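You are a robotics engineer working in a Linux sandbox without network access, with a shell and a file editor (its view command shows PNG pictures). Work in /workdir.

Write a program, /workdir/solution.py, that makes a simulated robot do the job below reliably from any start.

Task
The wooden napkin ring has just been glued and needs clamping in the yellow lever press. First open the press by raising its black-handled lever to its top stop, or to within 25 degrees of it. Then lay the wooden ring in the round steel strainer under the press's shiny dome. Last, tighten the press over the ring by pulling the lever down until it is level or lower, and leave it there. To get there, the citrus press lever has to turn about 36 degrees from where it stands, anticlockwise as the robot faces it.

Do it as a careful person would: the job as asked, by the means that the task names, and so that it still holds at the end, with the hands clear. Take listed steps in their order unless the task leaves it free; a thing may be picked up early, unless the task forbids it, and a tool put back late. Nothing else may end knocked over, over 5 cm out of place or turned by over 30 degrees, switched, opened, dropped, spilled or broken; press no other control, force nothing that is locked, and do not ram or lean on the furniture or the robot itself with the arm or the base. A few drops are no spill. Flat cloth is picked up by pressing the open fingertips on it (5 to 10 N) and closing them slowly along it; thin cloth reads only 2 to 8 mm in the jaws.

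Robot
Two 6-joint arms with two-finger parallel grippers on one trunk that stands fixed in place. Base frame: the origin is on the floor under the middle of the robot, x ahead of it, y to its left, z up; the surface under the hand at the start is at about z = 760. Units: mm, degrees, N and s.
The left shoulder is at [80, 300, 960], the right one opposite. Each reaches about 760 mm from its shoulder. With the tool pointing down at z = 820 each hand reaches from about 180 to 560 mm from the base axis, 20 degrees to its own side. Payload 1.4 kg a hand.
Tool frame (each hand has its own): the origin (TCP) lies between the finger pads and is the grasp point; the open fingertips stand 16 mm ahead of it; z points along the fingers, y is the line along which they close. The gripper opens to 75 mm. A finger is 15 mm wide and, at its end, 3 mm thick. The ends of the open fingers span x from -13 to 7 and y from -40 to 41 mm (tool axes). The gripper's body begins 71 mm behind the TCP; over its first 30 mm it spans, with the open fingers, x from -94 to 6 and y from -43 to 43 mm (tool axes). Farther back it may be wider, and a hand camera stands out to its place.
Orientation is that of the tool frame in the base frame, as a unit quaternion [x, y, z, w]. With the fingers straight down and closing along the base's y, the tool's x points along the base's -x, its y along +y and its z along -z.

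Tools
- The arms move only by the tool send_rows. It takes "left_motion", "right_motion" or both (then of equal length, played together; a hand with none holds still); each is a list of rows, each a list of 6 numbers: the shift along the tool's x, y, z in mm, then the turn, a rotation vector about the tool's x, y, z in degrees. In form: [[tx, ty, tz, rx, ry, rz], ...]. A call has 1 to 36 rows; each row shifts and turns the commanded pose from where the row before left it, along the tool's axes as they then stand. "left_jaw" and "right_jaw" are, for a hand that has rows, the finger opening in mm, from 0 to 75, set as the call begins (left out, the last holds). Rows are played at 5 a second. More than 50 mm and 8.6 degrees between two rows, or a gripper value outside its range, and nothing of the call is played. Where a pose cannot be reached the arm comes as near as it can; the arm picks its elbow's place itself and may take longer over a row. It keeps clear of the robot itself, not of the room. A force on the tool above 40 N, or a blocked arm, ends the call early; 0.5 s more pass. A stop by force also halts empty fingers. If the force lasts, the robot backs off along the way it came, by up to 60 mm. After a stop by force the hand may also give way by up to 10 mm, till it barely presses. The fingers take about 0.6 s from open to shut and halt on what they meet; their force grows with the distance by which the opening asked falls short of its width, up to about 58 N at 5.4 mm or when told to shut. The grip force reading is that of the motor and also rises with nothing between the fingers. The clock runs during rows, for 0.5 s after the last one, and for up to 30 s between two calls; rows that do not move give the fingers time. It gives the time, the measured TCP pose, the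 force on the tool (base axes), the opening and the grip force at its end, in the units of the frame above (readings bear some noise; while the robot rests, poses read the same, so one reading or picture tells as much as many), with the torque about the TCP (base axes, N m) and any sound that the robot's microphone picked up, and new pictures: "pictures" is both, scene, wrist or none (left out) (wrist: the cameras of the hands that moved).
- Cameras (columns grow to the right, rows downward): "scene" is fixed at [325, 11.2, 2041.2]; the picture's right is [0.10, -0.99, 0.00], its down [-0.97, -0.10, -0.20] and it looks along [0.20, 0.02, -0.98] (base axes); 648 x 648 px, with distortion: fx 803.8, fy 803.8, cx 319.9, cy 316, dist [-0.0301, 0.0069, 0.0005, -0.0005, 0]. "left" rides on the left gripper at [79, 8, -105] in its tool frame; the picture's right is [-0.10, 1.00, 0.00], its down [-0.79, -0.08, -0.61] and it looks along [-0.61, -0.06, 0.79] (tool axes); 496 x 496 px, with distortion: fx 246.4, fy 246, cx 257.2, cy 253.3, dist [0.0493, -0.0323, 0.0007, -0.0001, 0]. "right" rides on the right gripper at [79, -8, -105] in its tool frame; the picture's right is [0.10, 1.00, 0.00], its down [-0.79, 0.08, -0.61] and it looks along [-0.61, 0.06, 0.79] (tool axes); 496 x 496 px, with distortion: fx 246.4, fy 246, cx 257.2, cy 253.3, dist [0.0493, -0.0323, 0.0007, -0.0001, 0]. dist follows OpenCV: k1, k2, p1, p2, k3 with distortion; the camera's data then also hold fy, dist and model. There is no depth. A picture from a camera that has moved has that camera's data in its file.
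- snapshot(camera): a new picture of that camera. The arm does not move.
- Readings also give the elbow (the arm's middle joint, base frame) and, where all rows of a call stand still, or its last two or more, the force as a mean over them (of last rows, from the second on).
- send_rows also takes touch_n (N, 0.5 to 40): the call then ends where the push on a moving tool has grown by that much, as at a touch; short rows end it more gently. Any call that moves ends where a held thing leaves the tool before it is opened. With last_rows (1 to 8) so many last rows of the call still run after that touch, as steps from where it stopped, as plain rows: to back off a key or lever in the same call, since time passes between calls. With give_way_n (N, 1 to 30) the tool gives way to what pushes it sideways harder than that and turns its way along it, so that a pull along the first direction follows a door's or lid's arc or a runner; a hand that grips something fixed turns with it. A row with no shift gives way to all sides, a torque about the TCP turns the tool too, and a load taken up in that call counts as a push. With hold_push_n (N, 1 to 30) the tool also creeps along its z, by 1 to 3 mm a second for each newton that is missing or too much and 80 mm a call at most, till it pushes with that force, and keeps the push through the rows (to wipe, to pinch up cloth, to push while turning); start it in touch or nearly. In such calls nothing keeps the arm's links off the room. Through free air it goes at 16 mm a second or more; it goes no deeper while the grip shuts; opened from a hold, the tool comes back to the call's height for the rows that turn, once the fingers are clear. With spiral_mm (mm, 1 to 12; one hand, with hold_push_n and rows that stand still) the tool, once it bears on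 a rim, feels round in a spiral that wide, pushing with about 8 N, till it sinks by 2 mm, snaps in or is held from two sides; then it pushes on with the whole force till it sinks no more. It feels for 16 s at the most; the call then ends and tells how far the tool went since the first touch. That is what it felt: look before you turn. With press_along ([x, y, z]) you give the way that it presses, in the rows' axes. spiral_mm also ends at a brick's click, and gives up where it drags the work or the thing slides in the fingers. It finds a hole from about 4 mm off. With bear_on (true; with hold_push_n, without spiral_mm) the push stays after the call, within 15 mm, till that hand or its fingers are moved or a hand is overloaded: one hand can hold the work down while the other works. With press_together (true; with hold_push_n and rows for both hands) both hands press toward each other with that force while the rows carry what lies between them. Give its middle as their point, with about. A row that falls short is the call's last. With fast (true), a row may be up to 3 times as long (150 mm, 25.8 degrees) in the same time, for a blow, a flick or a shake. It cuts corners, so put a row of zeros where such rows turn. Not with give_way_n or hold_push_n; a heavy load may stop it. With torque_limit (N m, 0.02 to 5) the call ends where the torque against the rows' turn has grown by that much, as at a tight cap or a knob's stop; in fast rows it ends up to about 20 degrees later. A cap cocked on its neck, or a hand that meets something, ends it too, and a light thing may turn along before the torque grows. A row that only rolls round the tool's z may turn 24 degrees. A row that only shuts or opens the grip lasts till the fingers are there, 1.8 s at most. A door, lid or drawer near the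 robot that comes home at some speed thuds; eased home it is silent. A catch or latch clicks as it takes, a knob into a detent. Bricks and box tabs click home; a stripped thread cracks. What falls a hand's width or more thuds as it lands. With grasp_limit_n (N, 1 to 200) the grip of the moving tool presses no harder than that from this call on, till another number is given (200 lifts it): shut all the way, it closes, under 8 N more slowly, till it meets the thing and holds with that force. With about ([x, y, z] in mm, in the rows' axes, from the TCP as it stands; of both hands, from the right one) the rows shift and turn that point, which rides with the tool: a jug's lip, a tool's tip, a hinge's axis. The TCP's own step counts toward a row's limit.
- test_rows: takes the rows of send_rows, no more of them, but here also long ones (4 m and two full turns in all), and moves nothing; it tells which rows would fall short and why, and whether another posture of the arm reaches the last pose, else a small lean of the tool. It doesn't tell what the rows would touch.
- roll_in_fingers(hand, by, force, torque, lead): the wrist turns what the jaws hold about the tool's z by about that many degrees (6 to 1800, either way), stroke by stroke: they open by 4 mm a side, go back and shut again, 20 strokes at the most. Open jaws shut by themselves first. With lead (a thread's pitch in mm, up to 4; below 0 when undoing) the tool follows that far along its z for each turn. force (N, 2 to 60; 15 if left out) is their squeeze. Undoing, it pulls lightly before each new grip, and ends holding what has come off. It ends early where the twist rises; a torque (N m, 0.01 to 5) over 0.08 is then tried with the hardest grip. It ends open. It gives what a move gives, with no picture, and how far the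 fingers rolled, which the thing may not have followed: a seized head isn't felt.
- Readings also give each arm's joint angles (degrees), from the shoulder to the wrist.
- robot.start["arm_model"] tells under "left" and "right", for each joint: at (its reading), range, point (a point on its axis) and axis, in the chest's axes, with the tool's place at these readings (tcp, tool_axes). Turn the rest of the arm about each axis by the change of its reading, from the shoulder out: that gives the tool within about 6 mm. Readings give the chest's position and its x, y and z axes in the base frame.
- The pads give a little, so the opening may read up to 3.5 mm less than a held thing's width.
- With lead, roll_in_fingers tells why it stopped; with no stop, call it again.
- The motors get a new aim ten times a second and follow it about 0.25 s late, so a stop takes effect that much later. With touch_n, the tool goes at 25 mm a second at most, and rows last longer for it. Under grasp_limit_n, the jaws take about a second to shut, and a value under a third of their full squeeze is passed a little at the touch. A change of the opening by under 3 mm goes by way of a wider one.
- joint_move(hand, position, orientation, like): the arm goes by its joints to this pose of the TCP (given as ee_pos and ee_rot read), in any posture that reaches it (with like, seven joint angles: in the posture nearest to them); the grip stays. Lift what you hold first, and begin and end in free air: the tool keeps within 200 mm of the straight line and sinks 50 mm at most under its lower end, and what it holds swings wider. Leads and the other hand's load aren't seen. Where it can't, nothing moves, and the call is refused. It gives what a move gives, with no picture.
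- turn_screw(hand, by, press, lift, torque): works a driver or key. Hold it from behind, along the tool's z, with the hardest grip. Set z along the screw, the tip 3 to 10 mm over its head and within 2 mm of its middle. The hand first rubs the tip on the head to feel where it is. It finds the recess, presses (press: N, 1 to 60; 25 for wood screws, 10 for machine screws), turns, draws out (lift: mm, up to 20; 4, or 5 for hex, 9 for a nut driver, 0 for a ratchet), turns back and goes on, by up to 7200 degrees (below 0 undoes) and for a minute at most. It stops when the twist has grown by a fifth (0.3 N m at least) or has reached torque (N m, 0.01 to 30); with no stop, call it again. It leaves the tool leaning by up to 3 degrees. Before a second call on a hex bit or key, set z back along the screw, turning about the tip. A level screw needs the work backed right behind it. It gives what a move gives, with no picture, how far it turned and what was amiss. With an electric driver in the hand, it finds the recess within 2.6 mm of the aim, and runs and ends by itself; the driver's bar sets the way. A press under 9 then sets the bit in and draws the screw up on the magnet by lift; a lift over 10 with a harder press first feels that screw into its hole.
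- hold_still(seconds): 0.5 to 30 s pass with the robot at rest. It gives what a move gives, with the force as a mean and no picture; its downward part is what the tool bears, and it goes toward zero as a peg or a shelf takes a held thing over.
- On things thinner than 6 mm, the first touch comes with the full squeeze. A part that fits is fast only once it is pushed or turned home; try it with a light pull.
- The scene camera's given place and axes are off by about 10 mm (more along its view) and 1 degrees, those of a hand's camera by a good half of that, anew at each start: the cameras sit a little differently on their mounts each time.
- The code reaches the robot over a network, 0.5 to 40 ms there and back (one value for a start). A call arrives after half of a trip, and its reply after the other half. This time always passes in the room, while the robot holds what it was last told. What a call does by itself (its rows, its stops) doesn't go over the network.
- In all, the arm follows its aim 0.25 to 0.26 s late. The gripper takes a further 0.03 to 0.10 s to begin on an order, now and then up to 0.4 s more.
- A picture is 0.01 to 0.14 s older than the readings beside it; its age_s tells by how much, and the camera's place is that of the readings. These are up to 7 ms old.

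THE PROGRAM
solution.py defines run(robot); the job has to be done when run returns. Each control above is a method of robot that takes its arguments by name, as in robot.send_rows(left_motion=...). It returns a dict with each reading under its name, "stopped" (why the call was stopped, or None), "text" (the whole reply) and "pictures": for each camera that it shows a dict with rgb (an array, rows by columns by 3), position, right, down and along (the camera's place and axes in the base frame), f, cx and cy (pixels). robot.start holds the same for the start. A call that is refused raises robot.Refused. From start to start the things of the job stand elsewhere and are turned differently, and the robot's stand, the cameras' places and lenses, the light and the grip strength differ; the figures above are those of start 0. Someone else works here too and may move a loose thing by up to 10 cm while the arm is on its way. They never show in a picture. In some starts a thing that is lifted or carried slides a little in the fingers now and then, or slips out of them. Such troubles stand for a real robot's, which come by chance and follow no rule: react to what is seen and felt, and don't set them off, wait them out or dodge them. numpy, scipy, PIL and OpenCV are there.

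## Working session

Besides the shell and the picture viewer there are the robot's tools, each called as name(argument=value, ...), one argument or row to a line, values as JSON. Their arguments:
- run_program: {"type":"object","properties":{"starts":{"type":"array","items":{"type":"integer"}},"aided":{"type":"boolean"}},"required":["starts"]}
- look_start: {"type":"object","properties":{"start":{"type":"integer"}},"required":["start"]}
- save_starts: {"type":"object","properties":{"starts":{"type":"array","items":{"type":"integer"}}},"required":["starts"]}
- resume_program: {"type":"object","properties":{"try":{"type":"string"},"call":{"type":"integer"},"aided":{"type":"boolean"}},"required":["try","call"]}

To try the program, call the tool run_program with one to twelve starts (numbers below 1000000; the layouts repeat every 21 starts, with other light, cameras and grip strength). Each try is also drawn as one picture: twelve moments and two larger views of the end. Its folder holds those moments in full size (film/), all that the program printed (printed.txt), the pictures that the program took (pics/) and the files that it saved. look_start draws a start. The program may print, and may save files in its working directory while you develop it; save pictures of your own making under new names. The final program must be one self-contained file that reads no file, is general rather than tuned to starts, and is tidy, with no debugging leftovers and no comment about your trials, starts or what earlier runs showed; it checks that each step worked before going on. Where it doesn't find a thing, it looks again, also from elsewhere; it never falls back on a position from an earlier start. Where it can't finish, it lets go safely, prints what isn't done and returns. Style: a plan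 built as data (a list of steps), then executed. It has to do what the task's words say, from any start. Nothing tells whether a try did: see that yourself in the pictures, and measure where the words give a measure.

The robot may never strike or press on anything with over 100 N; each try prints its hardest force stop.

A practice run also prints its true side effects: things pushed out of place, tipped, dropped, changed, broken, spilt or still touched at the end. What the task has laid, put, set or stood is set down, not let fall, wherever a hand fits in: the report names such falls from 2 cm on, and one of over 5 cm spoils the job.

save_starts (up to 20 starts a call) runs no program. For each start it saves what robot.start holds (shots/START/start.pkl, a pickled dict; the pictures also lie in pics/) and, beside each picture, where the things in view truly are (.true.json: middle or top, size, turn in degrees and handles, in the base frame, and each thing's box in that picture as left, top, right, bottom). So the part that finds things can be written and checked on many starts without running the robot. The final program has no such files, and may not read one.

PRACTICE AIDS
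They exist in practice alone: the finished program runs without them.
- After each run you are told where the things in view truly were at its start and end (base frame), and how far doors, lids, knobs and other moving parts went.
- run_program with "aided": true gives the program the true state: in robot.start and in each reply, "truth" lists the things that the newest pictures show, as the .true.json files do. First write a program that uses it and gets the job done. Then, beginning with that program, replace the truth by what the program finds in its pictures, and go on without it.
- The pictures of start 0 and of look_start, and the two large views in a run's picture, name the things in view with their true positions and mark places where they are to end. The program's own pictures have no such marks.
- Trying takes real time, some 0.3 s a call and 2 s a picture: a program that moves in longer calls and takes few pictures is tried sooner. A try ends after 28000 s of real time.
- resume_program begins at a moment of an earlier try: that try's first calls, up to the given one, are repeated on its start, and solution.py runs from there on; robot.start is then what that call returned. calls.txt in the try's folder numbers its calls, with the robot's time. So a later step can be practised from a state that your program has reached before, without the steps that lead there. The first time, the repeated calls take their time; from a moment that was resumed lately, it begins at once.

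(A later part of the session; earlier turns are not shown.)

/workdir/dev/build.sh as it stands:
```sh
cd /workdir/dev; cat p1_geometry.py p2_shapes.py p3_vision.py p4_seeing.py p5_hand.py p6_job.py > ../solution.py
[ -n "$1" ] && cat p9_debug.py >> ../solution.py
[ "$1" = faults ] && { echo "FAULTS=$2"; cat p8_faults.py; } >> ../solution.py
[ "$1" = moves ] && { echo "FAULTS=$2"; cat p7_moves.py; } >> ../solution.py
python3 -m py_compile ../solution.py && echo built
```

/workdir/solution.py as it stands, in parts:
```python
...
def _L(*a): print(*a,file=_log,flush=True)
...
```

```bash
cd /workdir/dev; cp ../solution.py solution_v5_debug.py; echo "knocks/leans/stops:"; grep -c "heard\|leant\|stopped in" ../runs/027_*/log.txt ../runs/020_*/log.txt | grep -v ":0"; grep -h -o "heard[^']*\|the [a-z ]* leant[^']*" ../runs/027_*/log.txt ../runs/020_*/log.txt | sort | uniq -c; python3 - <<'EOF'
import glob,re,numpy as np
print('largest force reading', max(np.linalg.norm(np.array(m[1].split(),float)) for f in glob.glob('../runs/027_*/log.txt') for l in open(f) if (m:=re.search(r' F \[(.*?)\]',l))))
EOF
bash build.sh; cp ../solution.py solution_final.py; tail -8 ../solution.py; grep -n "#" ../solution.py | grep -v "# ----" | cut -c1-150
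```

```text
knocks/leans/stops:
largest force reading 24.97758995579838
built
            index += 1
            continue
        failures[step] += 1
        if failures[step] >= step.tries:
            print("not done: " + "; ".join(left.name for left in PLAN[index:]))
            job.give_up()
            return
        index -= step.back
80:# The press, in its own frame: the origin is under the middle of its foot, the lever points to -y.
81:STRAINER = np.array([0.0, -35.0, 146.0])    # middle of the strainer's floor
86:TOP_STOP = 85.3                             # the lever's angle above level at its top stop
87:DOME_TRAVEL = 1.1                           # mm for each degree of the lever
102:ROUND_COLUMN = lathed((0, 75), [(45, 18), (45, 340)], 12)   # no ring is sought here: the column mirrors the foot like wood
107:# A finger in tool axes, with its inner face at y = 0, and the rest of the hand.
499:        self.ring = None    # the held ring's pose in the tool's axes
621:SURVEYS = [(190, 380, 45), (190, 440, 50), (190, 500, 54), (150, 420, 52)]  # distance, height and pitch to view the press
622:HANDLE_DEPTH = 6.0      # how far behind the TCP the handle lies in the fingers
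623:CLAMPED = -2.0          # the lever's angle above level where the dome meets the ring
624:PICK_PITCH = 40.0       # as shallow as the camera under the hand allows on the bench
625:LAY_PITCH = 14.0        # shallow enough for the back of the fingers to stay clear of the dome
626:PICK_GAP = 68.0         # the opening with which the fingers go round the ring
627:RELEASE_GAP = 54.0      # the opening that frees the ring and still fits in the strainer
642:        self.free_places = []   # where the ring has lain
```

run_program(
  starts=[2111,2113,2115,2117,2118,2119,2120,42014,63012,84002],
)

```text
start 2111: the program ran to its end; ended at 147 s after 94 calls; force stops 0; side effects: none; picture: runs/028_start2111/film.png
truly, at the start (base frame, mm): citrus press lever middle [532.0, -26.0, 1202.0], turned to 46.3 degrees (shut 0.0, open 100.0); napkin ring middle [457.0, -159.0, 774.0], turned -140.0 degrees; shop towel middle [507.0, 223.0, 769.0], its own corners [[549.0, 244.0, 761.0], [567.0, 325.0, 762.0], [395.0, 251.0, 748.0], [444.0, 132.0, 762.0]], 60% lying open; hose clamp middle [592.0, -227.0, 766.0], turned 90.0 degrees; gray battery pack middle [600.0, 450.0, 789.0], turned -95.0 degrees; citrus press middle [492.0, 0.0, 952.0], turned 0.0 degrees; press cup middle [492.0, -6.0, 1001.0], slid to 51.0 (shut 0.0, open 110.0); teal battery pack middle [590.0, 600.0, 789.0], turned -95.0 degrees; fan rotor middle [770.0, -420.0, 935.0], turned to 0.0 degrees (shut 0.0, open 360.0); axial fan middle [770.0, -430.0, 930.0], turned -180.0 degrees
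truly, at the end (base frame, mm): citrus press lever middle [532.0, -55.0, 1116.0], turned to 87.4 degrees (shut 0.0, open 100.0); napkin ring middle [494.0, -39.0, 920.0], turned -145.0 degrees; press strainer top [492.0, -35.0, 906.0], turned 0.0 degrees; shop towel middle [507.0, 223.0, 769.0], its own corners [[549.0, 244.0, 761.0], [567.0, 325.0, 762.0], [395.0, 251.0, 748.0], [444.0, 132.0, 762.0]], 60% lying open; gray battery pack middle [600.0, 450.0, 789.0], turned -95.0 degrees; teal battery pack middle [590.0, 600.0, 789.0], turned -95.0 degrees
truly, parts that move: citrus press lever turns from 0 (shut) to 100 (open) degrees: 46.3 at the start, 0 to 87.5 on the way, 87.4 at the end; press cup slides from 0 (shut) to 110 (open) mm: 51 at the start, 0 to 96.2 on the way, 96.1 at the end; fan rotor turns from 0 (shut) to 360 (open) degrees: 0 at the start, 0 to 0 on the way, 0 at the end; axial fan dial turns from 0 (shut) to 90 (open) degrees: 0 at the start, 0 to 0 on the way, 0 at the end
done: move the hands out of the way
done: find the press
done: raise the lever to its top stop
done: pick up the ring
done: lay the ring in the strainer
done: pull the lever down to level or lower
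done: move the hands clear

start 2113: the program ran to its end; ended at 153 s after 98 calls; force stops 0; side effects: none; picture: runs/028_start2113/film.png
truly, at the start (base frame, mm): citrus press lever middle [555.0, -26.0, 1202.0], turned to 46.3 degrees (shut 0.0, open 100.0); napkin ring middle [477.0, -220.0, 774.0], turned 174.0 degrees; shop towel middle [507.0, 223.0, 769.0], its own corners [[549.0, 244.0, 761.0], [567.0, 325.0, 762.0], [395.0, 251.0, 748.0], [444.0, 132.0, 762.0]], 60% lying open; hose clamp middle [615.0, -227.0, 766.0], turned 90.0 degrees; gray battery pack middle [600.0, 450.0, 789.0], turned -95.0 degrees; citrus press middle [515.0, 0.0, 952.0], turned 0.0 degrees; press cup middle [515.0, -6.0, 1001.0], slid to 51.0 (shut 0.0, open 110.0); teal battery pack middle [590.0, 600.0, 789.0], turned -95.0 degrees; fan rotor middle [770.0, -420.0, 935.0], turned to 0.0 degrees (shut 0.0, open 360.0); axial fan middle [770.0, -430.0, 930.0], turned -180.0 degrees
truly, at the end (base frame, mm): citrus press lever middle [555.0, -55.0, 1116.0], turned to 87.4 degrees (shut 0.0, open 100.0); napkin ring middle [512.0, -47.0, 920.0], turned -162.0 degrees; press strainer top [515.0, -35.0, 906.0], turned 0.0 degrees; shop towel middle [507.0, 223.0, 769.0], its own corners [[549.0, 244.0, 761.0], [567.0, 325.0, 762.0], [395.0, 251.0, 748.0], [444.0, 132.0, 762.0]], 60% lying open; gray battery pack middle [600.0, 450.0, 789.0], turned -95.0 degrees
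truly, parts that move: citrus press lever turns from 0 (shut) to 100 (open) degrees: 46.3 at the start, -0 to 87.5 on the way, 87.4 at the end; press cup slides from 0 (shut) to 110 (open) mm: 51 at the start, -0 to 96.2 on the way, 96.1 at the end; fan rotor turns from 0 (shut) to 360 (open) degrees: 0 at the start, 0 to 0 on the way, 0 at the end; axial fan dial turns from 0 (shut) to 90 (open) degrees: 0 at the start, 0 to 0 on the way, 0 at the end
done: move the hands out of the way
done: find the press
done: raise the lever to its top stop
done: pick up the ring
done: lay the ring in the strainer
done: pull the lever down to level or lower
done: move the hands clear

start 2115: the program ran to its end; ended at 142 s after 93 calls; force stops 0; side effects: none; picture: runs/028_start2115/film.png
truly, at the start (base frame, mm): citrus press lever middle [540.0, -79.0, 1202.0], turned to 46.3 degrees (shut 0.0, open 100.0); napkin ring middle [419.0, -263.0, 774.0], turned 112.0 degrees; press strainer top [500.0, -88.0, 906.0], turned 0.0 degrees; shop towel middle [457.0, 223.0, 769.0], its own corners [[499.0, 244.0, 761.0], [517.0, 325.0, 762.0], [345.0, 251.0, 748.0], [394.0, 132.0, 762.0]], 60% lying open; hose clamp middle [600.0, -280.0, 766.0], turned 90.0 degrees; gray battery pack middle [550.0, 450.0, 789.0], turned -95.0 degrees; citrus press middle [500.0, -53.0, 952.0], turned 0.0 degrees; press cup middle [500.0, -59.0, 1001.0], slid to 51.0 (shut 0.0, open 110.0); fan rotor middle [720.0, -420.0, 935.0], turned to 0.0 degrees (shut 0.0, open 360.0); teal battery pack middle [540.0, 600.0, 789.0], turned -95.0 degrees; axial fan middle [720.0, -430.0, 930.0], turned -180.0 degrees; axial fan dial middle [720.0, -430.0, 1109.0], turned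 to 0.0 degrees (shut 0.0, open 90.0)
truly, at the end (base frame, mm): citrus press lever middle [540.0, -108.0, 1116.0], turned to 87.4 degrees (shut 0.0, open 100.0); napkin ring middle [504.0, -95.0, 920.0], turned 124.0 degrees; press strainer top [500.0, -88.0, 906.0], turned 0.0 degrees; gray battery pack middle [550.0, 450.0, 789.0], turned -95.0 degrees; shop towel middle [457.0, 223.0, 769.0], its own corners [[499.0, 244.0, 761.0], [517.0, 325.0, 762.0], [345.0, 251.0, 748.0], [394.0, 132.0, 762.0]], 60% lying open; teal battery pack middle [540.0, 600.0, 789.0], turned -95.0 degrees; press cup middle [500.0, -59.0, 956.0], slid to 96.1 (shut 0.0, open 110.0)
truly, parts that move: citrus press lever turns from 0 (shut) to 100 (open) degrees: 46.3 at the start, -0 to 87.5 on the way, 87.4 at the end; press cup slides from 0 (shut) to 110 (open) mm: 51 at the start, -0 to 96.2 on the way, 96.1 at the end; fan rotor turns from 0 (shut) to 360 (open) degrees: 0 at the start, 0 to 0 on the way, 0 at the end; axial fan dial turns from 0 (shut) to 90 (open) degrees: 0 at the start, 0 to 0 on the way, 0 at the end
done: move the hands out of the way
done: find the press
done: raise the lever to its top stop
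done: pick up the ring
done: lay the ring in the strainer
done: pull the lever down to level or lower
done: move the hands clear

start 2117: the program ran to its end; ended at 159 s after 99 calls; force stops 0; side effects: none; picture: runs/028_start2117/film.png
truly, at the start (base frame, mm): citrus press lever middle [540.0, -10.0, 1202.0], turned to 46.3 degrees (shut 0.0, open 100.0); napkin ring middle [398.0, -258.0, 774.0], turned 154.0 degrees; shop towel middle [457.0, 273.0, 769.0], its own corners [[499.0, 294.0, 761.0], [517.0, 375.0, 762.0], [345.0, 301.0, 748.0], [394.0, 182.0, 762.0]], 60% lying open; hose clamp middle [600.0, -211.0, 766.0], turned 90.0 degrees; gray battery pack middle [550.0, 500.0, 789.0], turned -95.0 degrees; citrus press middle [500.0, 16.0, 952.0], turned 0.0 degrees; press cup middle [500.0, 10.0, 1001.0], slid to 51.0 (shut 0.0, open 110.0); axial fan middle [720.0, -380.0, 930.0], turned -180.0 degrees; teal battery pack middle [540.0, 650.0, 789.0], turned -95.0 degrees; axial fan dial middle [720.0, -380.0, 1109.0], turned to 0.0 degrees (shut 0.0, open 90.0)
truly, at the end (base frame, mm): citrus press lever middle [540.0, -39.0, 1116.0], turned to 87.4 degrees (shut 0.0, open 100.0); napkin ring middle [505.0, -27.0, 920.0], turned 172.0 degrees; press strainer top [500.0, -19.0, 906.0], turned 0.0 degrees; shop towel middle [457.0, 273.0, 769.0], its own corners [[499.0, 294.0, 761.0], [517.0, 375.0, 762.0], [345.0, 301.0, 748.0], [394.0, 182.0, 762.0]], 60% lying open; gray battery pack middle [550.0, 500.0, 789.0], turned -95.0 degrees; teal battery pack middle [540.0, 650.0, 789.0], turned -95.0 degrees
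truly, parts that move: citrus press lever turns from 0 (shut) to 100 (open) degrees: 46.3 at the start, -0 to 87.4 on the way, 87.4 at the end; press cup slides from 0 (shut) to 110 (open) mm: 51 at the start, -0 to 96.2 on the way, 96.1 at the end; axial fan dial turns from 0 (shut) to 90 (open) degrees: 0 at the start, 0 to 0 on the way, 0 at the end; fan rotor turns from 0 (shut) to 360 (open) degrees: 0 at the start, 0 to 0 on the way, 0 at the end
done: move the hands out of the way
done: find the press
done: raise the lever to its top stop
done: pick up the ring
done: lay the ring in the strainer
done: pull the lever down to level or lower
done: move the hands clear

start 2118: the program ran to its end; ended at 146 s after 94 calls; force stops 0; side effects: none; picture: runs/028_start2118/film.png
truly, at the start (base frame, mm): citrus press lever middle [499.0, -76.0, 1202.0], turned to 46.3 degrees (shut 0.0, open 100.0); napkin ring middle [392.0, -287.0, 774.0], turned -172.0 degrees; shop towel middle [457.0, 173.0, 769.0], its own corners [[499.0, 194.0, 761.0], [517.0, 275.0, 762.0], [345.0, 201.0, 748.0], [394.0, 82.0, 762.0]], 60% lying open; hose clamp middle [559.0, -277.0, 766.0], turned 90.0 degrees; gray battery pack middle [550.0, 400.0, 789.0], turned -95.0 degrees; citrus press middle [459.0, -50.0, 952.0], turned 0.0 degrees; press cup middle [459.0, -56.0, 1001.0], slid to 51.0 (shut 0.0, open 110.0); teal battery pack middle [540.0, 550.0, 789.0], turned -95.0 degrees; fan rotor middle [720.0, -470.0, 935.0], turned to 0.0 degrees (shut 0.0, open 360.0); axial fan middle [720.0, -480.0, 930.0], turned -180.0 degrees; axial fan dial middle [720.0, -480.0, 1109.0], turned to 0.0 degrees (shut 0.0, open 90.0)
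truly, at the end (base frame, mm): citrus press lever middle [499.0, -105.0, 1116.0], turned to 87.4 degrees (shut 0.0, open 100.0); napkin ring middle [461.0, -102.0, 920.0], turned -144.0 degrees; press strainer top [459.0, -85.0, 906.0], turned 0.0 degrees; gray battery pack middle [550.0, 400.0, 789.0], turned -95.0 degrees; teal battery pack middle [540.0, 550.0, 789.0], turned -95.0 degrees; shop towel middle [457.0, 173.0, 769.0], its own corners [[499.0, 194.0, 761.0], [517.0, 275.0, 762.0], [345.0, 201.0, 748.0], [394.0, 82.0, 762.0]], 60% lying open; press cup middle [459.0, -56.0, 956.0], slid to 96.1 (shut 0.0, open 110.0); hose clamp middle [559.0, -277.0, 766.0], turned 90.0 degrees
truly, parts that move: citrus press lever turns from 0 (shut) to 100 (open) degrees: 46.3 at the start, -0 to 87.4 on the way, 87.4 at the end; press cup slides from 0 (shut) to 110 (open) mm: 51 at the start, -0 to 96.2 on the way, 96.1 at the end; fan rotor turns from 0 (shut) to 360 (open) degrees: 0 at the start, 0 to 0 on the way, 0 at the end; axial fan dial turns from 0 (shut) to 90 (open) degrees: 0 at the start, 0 to 0 on the way, 0 at the end
done: move the hands out of the way
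done: find the press
done: raise the lever to its top stop
done: pick up the ring
done: lay the ring in the strainer
done: pull the lever down to level or lower
done: move the hands clear

start 2119: the program ran to its end; ended at 144 s after 93 calls; force stops 0; side effects: none; picture: runs/028_start2119/film.png
truly, at the start (base frame, mm): citrus press lever middle [590.0, -93.0, 1202.0], turned to 46.3 degrees (shut 0.0, open 100.0); napkin ring middle [453.0, -286.0, 774.0], turned 29.0 degrees; press strainer top [550.0, -102.0, 906.0], turned 0.0 degrees; shop towel middle [507.0, 223.0, 769.0], its own corners [[549.0, 244.0, 761.0], [567.0, 325.0, 762.0], [395.0, 251.0, 748.0], [444.0, 132.0, 762.0]], 60% lying open; gray battery pack middle [600.0, 450.0, 789.0], turned -95.0 degrees; hose clamp middle [650.0, -294.0, 766.0], turned 90.0 degrees; citrus press middle [550.0, -67.0, 952.0], turned 0.0 degrees; press cup middle [550.0, -73.0, 1001.0], slid to 51.0 (shut 0.0, open 110.0); teal battery pack middle [590.0, 600.0, 789.0], turned -95.0 degrees; fan rotor middle [770.0, -420.0, 935.0], turned to 0.0 degrees (shut 0.0, open 360.0); axial fan middle [770.0, -430.0, 930.0], turned -180.0 degrees
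truly, at the end (base frame, mm): citrus press lever middle [590.0, -122.0, 1116.0], turned to 87.4 degrees (shut 0.0, open 100.0); napkin ring middle [548.0, -106.0, 920.0], turned 57.0 degrees; press strainer top [550.0, -102.0, 906.0], turned 0.0 degrees; shop towel middle [507.0, 223.0, 769.0], its own corners [[549.0, 244.0, 761.0], [567.0, 325.0, 762.0], [395.0, 251.0, 748.0], [444.0, 132.0, 762.0]], 60% lying open; gray battery pack middle [600.0, 450.0, 789.0], turned -95.0 degrees; teal battery pack middle [590.0, 600.0, 789.0], turned -95.0 degrees
truly, parts that move: citrus press lever turns from 0 (shut) to 100 (open) degrees: 46.3 at the start, -0 to 87.5 on the way, 87.4 at the end; press cup slides from 0 (shut) to 110 (open) mm: 51 at the start, -0 to 96.2 on the way, 96.1 at the end; fan rotor turns from 0 (shut) to 360 (open) degrees: 0 at the start, 0 to 0 on the way, 0 at the end; axial fan dial turns from 0 (shut) to 90 (open) degrees: 0 at the start, 0 to 0 on the way, 0 at the end
done: move the hands out of the way
done: find the press
done: raise the lever to its top stop
done: pick up the ring
done: lay the ring in the strainer
done: pull the lever down to level or lower
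done: move the hands clear

start 2120: the program ran to its end; ended at 148 s after 96 calls; force stops 0; side effects: none; picture: runs/028_start2120/film.png
truly, at the start (base frame, mm): citrus press lever middle [590.0, -56.0, 1202.0], turned to 46.3 degrees (shut 0.0, open 100.0); napkin ring middle [457.0, -305.0, 774.0], turned -13.0 degrees; press strainer top [550.0, -65.0, 906.0], turned 0.0 degrees; shop towel middle [507.0, 273.0, 769.0], its own corners [[549.0, 294.0, 761.0], [567.0, 375.0, 762.0], [395.0, 301.0, 748.0], [444.0, 182.0, 762.0]], 60% lying open; hose clamp middle [650.0, -257.0, 766.0], turned 90.0 degrees; gray battery pack middle [600.0, 500.0, 789.0], turned -95.0 degrees; press cup middle [550.0, -36.0, 1001.0], slid to 51.0 (shut 0.0, open 110.0); citrus press middle [550.0, -30.0, 952.0], turned 0.0 degrees; axial fan middle [770.0, -380.0, 930.0], turned -180.0 degrees; fan rotor middle [770.0, -370.0, 935.0], turned to 0.0 degrees (shut 0.0, open 360.0); teal battery pack middle [590.0, 650.0, 789.0], turned -95.0 degrees; axial fan dial middle [770.0, -380.0, 1109.0], turned to 0.0 degrees (shut 0.0, open 90.0)
truly, at the end (base frame, mm): citrus press lever middle [590.0, -85.0, 1116.0], turned to 87.4 degrees (shut 0.0, open 100.0); napkin ring middle [548.0, -75.0, 920.0], turned 17.0 degrees; press strainer top [550.0, -65.0, 906.0], turned 0.0 degrees; shop towel middle [507.0, 273.0, 769.0], its own corners [[549.0, 294.0, 761.0], [567.0, 375.0, 762.0], [395.0, 301.0, 748.0], [444.0, 182.0, 762.0]], 60% lying open; gray battery pack middle [600.0, 500.0, 789.0], turned -95.0 degrees
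truly, parts that move: citrus press lever turns from 0 (shut) to 100 (open) degrees: 46.3 at the start, -0 to 87.5 on the way, 87.4 at the end; press cup slides from 0 (shut) to 110 (open) mm: 51 at the start, -0 to 96.2 on the way, 96.1 at the end; fan rotor turns from 0 (shut) to 360 (open) degrees: 0 at the start, 0 to 0 on the way, 0 at the end; axial fan dial turns from 0 (shut) to 90 (open) degrees: 0 at the start, 0 to 0 on the way, 0 at the end
done: move the hands out of the way
done: find the press
done: raise the lever to its top stop
done: pick up the ring
done: lay the ring in the strainer
done: pull the lever down to level or lower
done: move the hands clear

start 42014: the program ran to its end; ended at 152 s after 99 calls; force stops 0; side effects: none; picture: runs/028_start42014/film.png
truly, at the start (base frame, mm): citrus press lever middle [631.0, -26.0, 1202.0], turned to 46.3 degrees (shut 0.0, open 100.0); napkin ring middle [569.0, -218.0, 774.0], turned -51.0 degrees; press strainer top [591.0, -35.0, 906.0], turned 0.0 degrees; shop towel middle [457.0, 223.0, 769.0], its own corners [[499.0, 244.0, 761.0], [517.0, 325.0, 762.0], [345.0, 251.0, 748.0], [394.0, 132.0, 762.0]], 60% lying open; gray battery pack middle [550.0, 450.0, 789.0], turned -95.0 degrees; hose clamp middle [691.0, -227.0, 766.0], turned 90.0 degrees; citrus press middle [591.0, 0.0, 952.0], turned 0.0 degrees; teal battery pack middle [540.0, 600.0, 789.0], turned -95.0 degrees; axial fan middle [720.0, -430.0, 930.0], turned -180.0 degrees; press cup middle [591.0, -6.0, 1001.0], slid to 51.0 (shut 0.0, open 110.0)
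truly, at the end (base frame, mm): citrus press lever middle [633.0, -53.0, 1116.0], turned to 87.4 degrees (shut 0.0, open 100.0); napkin ring middle [589.0, -40.0, 920.0], turned -32.0 degrees; press strainer top [593.0, -34.0, 906.0], turned 1.0 degrees; shop towel middle [457.0, 223.0, 769.0], its own corners [[499.0, 244.0, 761.0], [517.0, 325.0, 762.0], [345.0, 251.0, 748.0], [394.0, 132.0, 762.0]], 60% lying open; gray battery pack middle [550.0, 450.0, 789.0], turned -95.0 degrees; teal battery pack middle [540.0, 600.0, 789.0], turned -95.0 degrees
truly, parts that move: citrus press lever turns from 0 (shut) to 100 (open) degrees: 46.3 at the start, -0 to 87.4 on the way, 87.4 at the end; press cup slides from 0 (shut) to 110 (open) mm: 51 at the start, -0 to 96.2 on the way, 96.1 at the end; axial fan dial turns from 0 (shut) to 90 (open) degrees: 0 at the start, 0 to 0 on the way, 0 at the end; fan rotor turns from 0 (shut) to 360 (open) degrees: 0 at the start, 0 to 0 on the way, 0 at the end
done: move the hands out of the way
done: find the press
done: raise the lever to its top stop
done: pick up the ring
done: lay the ring in the strainer
done: pull the lever down to level or lower
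done: move the hands clear

start 63012: the program ran to its end; ended at 144 s after 96 calls; force stops 0; side effects: none; picture: runs/028_start63012/film.png
truly, at the start (base frame, mm): citrus press lever middle [635.0, -76.0, 1202.0], turned to 46.3 degrees (shut 0.0, open 100.0); napkin ring middle [569.0, -202.0, 774.0], turned -174.0 degrees; press strainer top [595.0, -85.0, 906.0], turned 0.0 degrees; shop towel middle [507.0, 173.0, 769.0], its own corners [[549.0, 194.0, 761.0], [567.0, 275.0, 762.0], [395.0, 201.0, 748.0], [444.0, 82.0, 762.0]], 60% lying open; gray battery pack middle [600.0, 400.0, 789.0], turned -95.0 degrees; hose clamp middle [695.0, -277.0, 766.0], turned 90.0 degrees; teal battery pack middle [590.0, 550.0, 789.0], turned -95.0 degrees; citrus press middle [595.0, -50.0, 952.0], turned 0.0 degrees; press cup middle [595.0, -56.0, 1001.0], slid to 51.0 (shut 0.0, open 110.0); fan rotor middle [770.0, -470.0, 935.0], turned to 0.0 degrees (shut 0.0, open 360.0); axial fan middle [770.0, -480.0, 930.0], turned -180.0 degrees
truly, at the end (base frame, mm): citrus press lever middle [635.0, -105.0, 1116.0], turned to 87.4 degrees (shut 0.0, open 100.0); napkin ring middle [593.0, -98.0, 920.0], turned 165.0 degrees; press strainer top [595.0, -85.0, 906.0], turned 0.0 degrees; gray battery pack middle [600.0, 400.0, 789.0], turned -95.0 degrees; shop towel middle [507.0, 173.0, 769.0], its own corners [[549.0, 194.0, 761.0], [567.0, 275.0, 762.0], [395.0, 201.0, 748.0], [444.0, 82.0, 762.0]], 60% lying open; teal battery pack middle [590.0, 550.0, 789.0], turned -95.0 degrees
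truly, parts that move: citrus press lever turns from 0 (shut) to 100 (open) degrees: 46.3 at the start, 0.3 to 87.5 on the way, 87.4 at the end; press cup slides from 0 (shut) to 110 (open) mm: 51 at the start, 0.3 to 96.2 on the way, 96.1 at the end; fan rotor turns from 0 (shut) to 360 (open) degrees: 0 at the start, 0 to 0 on the way, 0 at the end; axial fan dial turns from 0 (shut) to 90 (open) degrees: 0 at the start, 0 to 0 on the way, 0 at the end
done: move the hands out of the way
done: find the press
done: raise the lever to its top stop
done: pick up the ring
done: lay the ring in the strainer
done: pull the lever down to level or lower
done: move the hands clear

start 84002: the program ran to its end; ended at 151 s after 99 calls; force stops 0; side effects: none; picture: runs/028_start84002/film.png
truly, at the start (base frame, mm): citrus press lever middle [622.0, -26.0, 1202.0], turned to 46.3 degrees (shut 0.0, open 100.0); napkin ring middle [527.0, -280.0, 774.0], turned -149.0 degrees; press strainer top [582.0, -35.0, 906.0], turned 0.0 degrees; shop towel middle [507.0, 223.0, 769.0], its own corners [[549.0, 244.0, 761.0], [567.0, 325.0, 762.0], [395.0, 251.0, 748.0], [444.0, 132.0, 762.0]], 60% lying open; gray battery pack middle [600.0, 450.0, 789.0], turned -95.0 degrees; hose clamp middle [682.0, -227.0, 766.0], turned 90.0 degrees; citrus press middle [582.0, 0.0, 952.0], turned 0.0 degrees; press cup middle [582.0, -6.0, 1001.0], slid to 51.0 (shut 0.0, open 110.0); teal battery pack middle [590.0, 600.0, 789.0], turned -95.0 degrees; fan rotor middle [770.0, -420.0, 935.0], turned to 0.0 degrees (shut 0.0, open 360.0); axial fan middle [770.0, -430.0, 930.0], turned -180.0 degrees
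truly, at the end (base frame, mm): citrus press lever middle [622.0, -55.0, 1116.0], turned to 87.4 degrees (shut 0.0, open 100.0); napkin ring middle [584.0, -45.0, 920.0], turned -125.0 degrees; press strainer top [582.0, -35.0, 906.0], turned 0.0 degrees; shop towel middle [507.0, 223.0, 769.0], its own corners [[549.0, 244.0, 761.0], [567.0, 325.0, 762.0], [395.0, 251.0, 748.0], [444.0, 132.0, 762.0]], 60% lying open
truly, parts that move: citrus press lever turns from 0 (shut) to 100 (open) degrees: 46.3 at the start, -0 to 87.4 on the way, 87.4 at the end; press cup slides from 0 (shut) to 110 (open) mm: 51 at the start, -0 to 96.2 on the way, 96.1 at the end; fan rotor turns from 0 (shut) to 360 (open) degrees: 0 at the start, 0 to 0 on the way, 0 at the end; axial fan dial turns from 0 (shut) to 90 (open) degrees: 0 at the start, 0 to 0 on the way, 0 at the end
done: move the hands out of the way
done: find the press
done: raise the lever to its top stop
done: pick up the ring
done: lay the ring in the strainer
done: pull the lever down to level or lower
done: move the hands clear
```

View /workdir/runs/028_start42014/film.png

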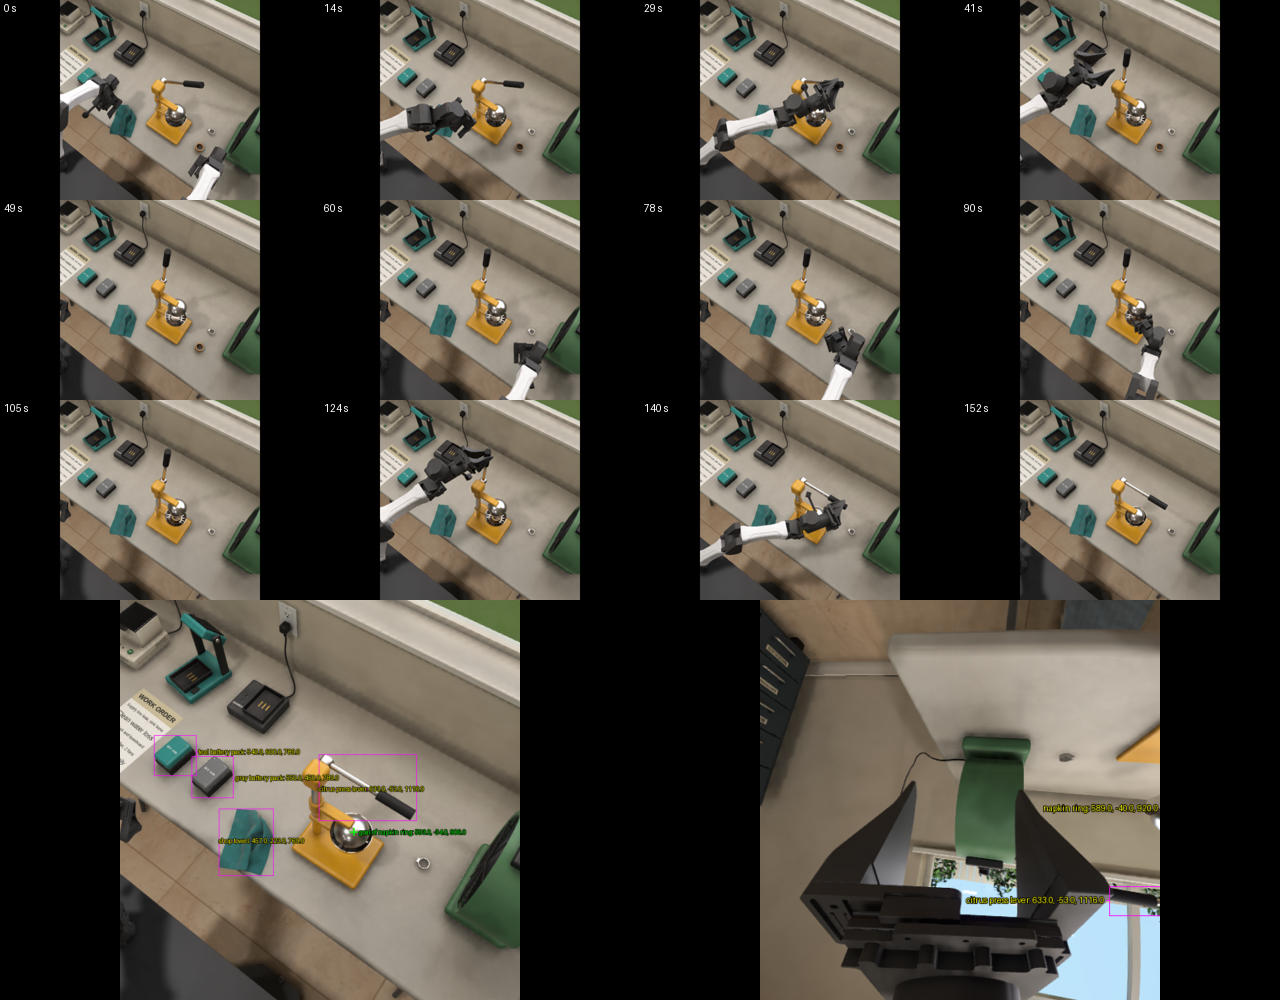

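```bash
cd /workdir; cmp solution.py runs/028_start42014/solution.py && cmp solution.py dev/solution_final.py && echo "solution.py is the tested file"; grep -c "open(\|truth\|FAULTS\|_L(" solution.py
```

```text
solution.py is the tested file
0
```

```bash
cd /workdir && cmp solution.py dev/solution_final.py && echo same && python3 -m py_compile solution.py && wc -l solution.py && grep -nE "open\(|truth|pickle|imwrite|\.save\(" solution.py; ls -d runs/028*; ls runs/028_start42014
```

```text
same
1124 solution.py
runs/028_start2111
runs/028_start2113
runs/028_start2115
runs/028_start2117
runs/028_start2118
runs/028_start2119
runs/028_start2120
runs/028_start42014
runs/028_start63012
runs/028_start84002
calls.txt
film
film.png
pics
printed.txt
solution.py
```

```bash
cd /workdir && for d in runs/028_*; do cmp solution.py $d/solution.py && echo "$d same"; done
```

```text
runs/028_start2111 same
runs/028_start2113 same
runs/028_start2115 same
runs/028_start2117 same
runs/028_start2118 same
runs/028_start2119 same
runs/028_start2120 same
runs/028_start42014 same
runs/028_start63012 same
runs/028_start84002 same
```

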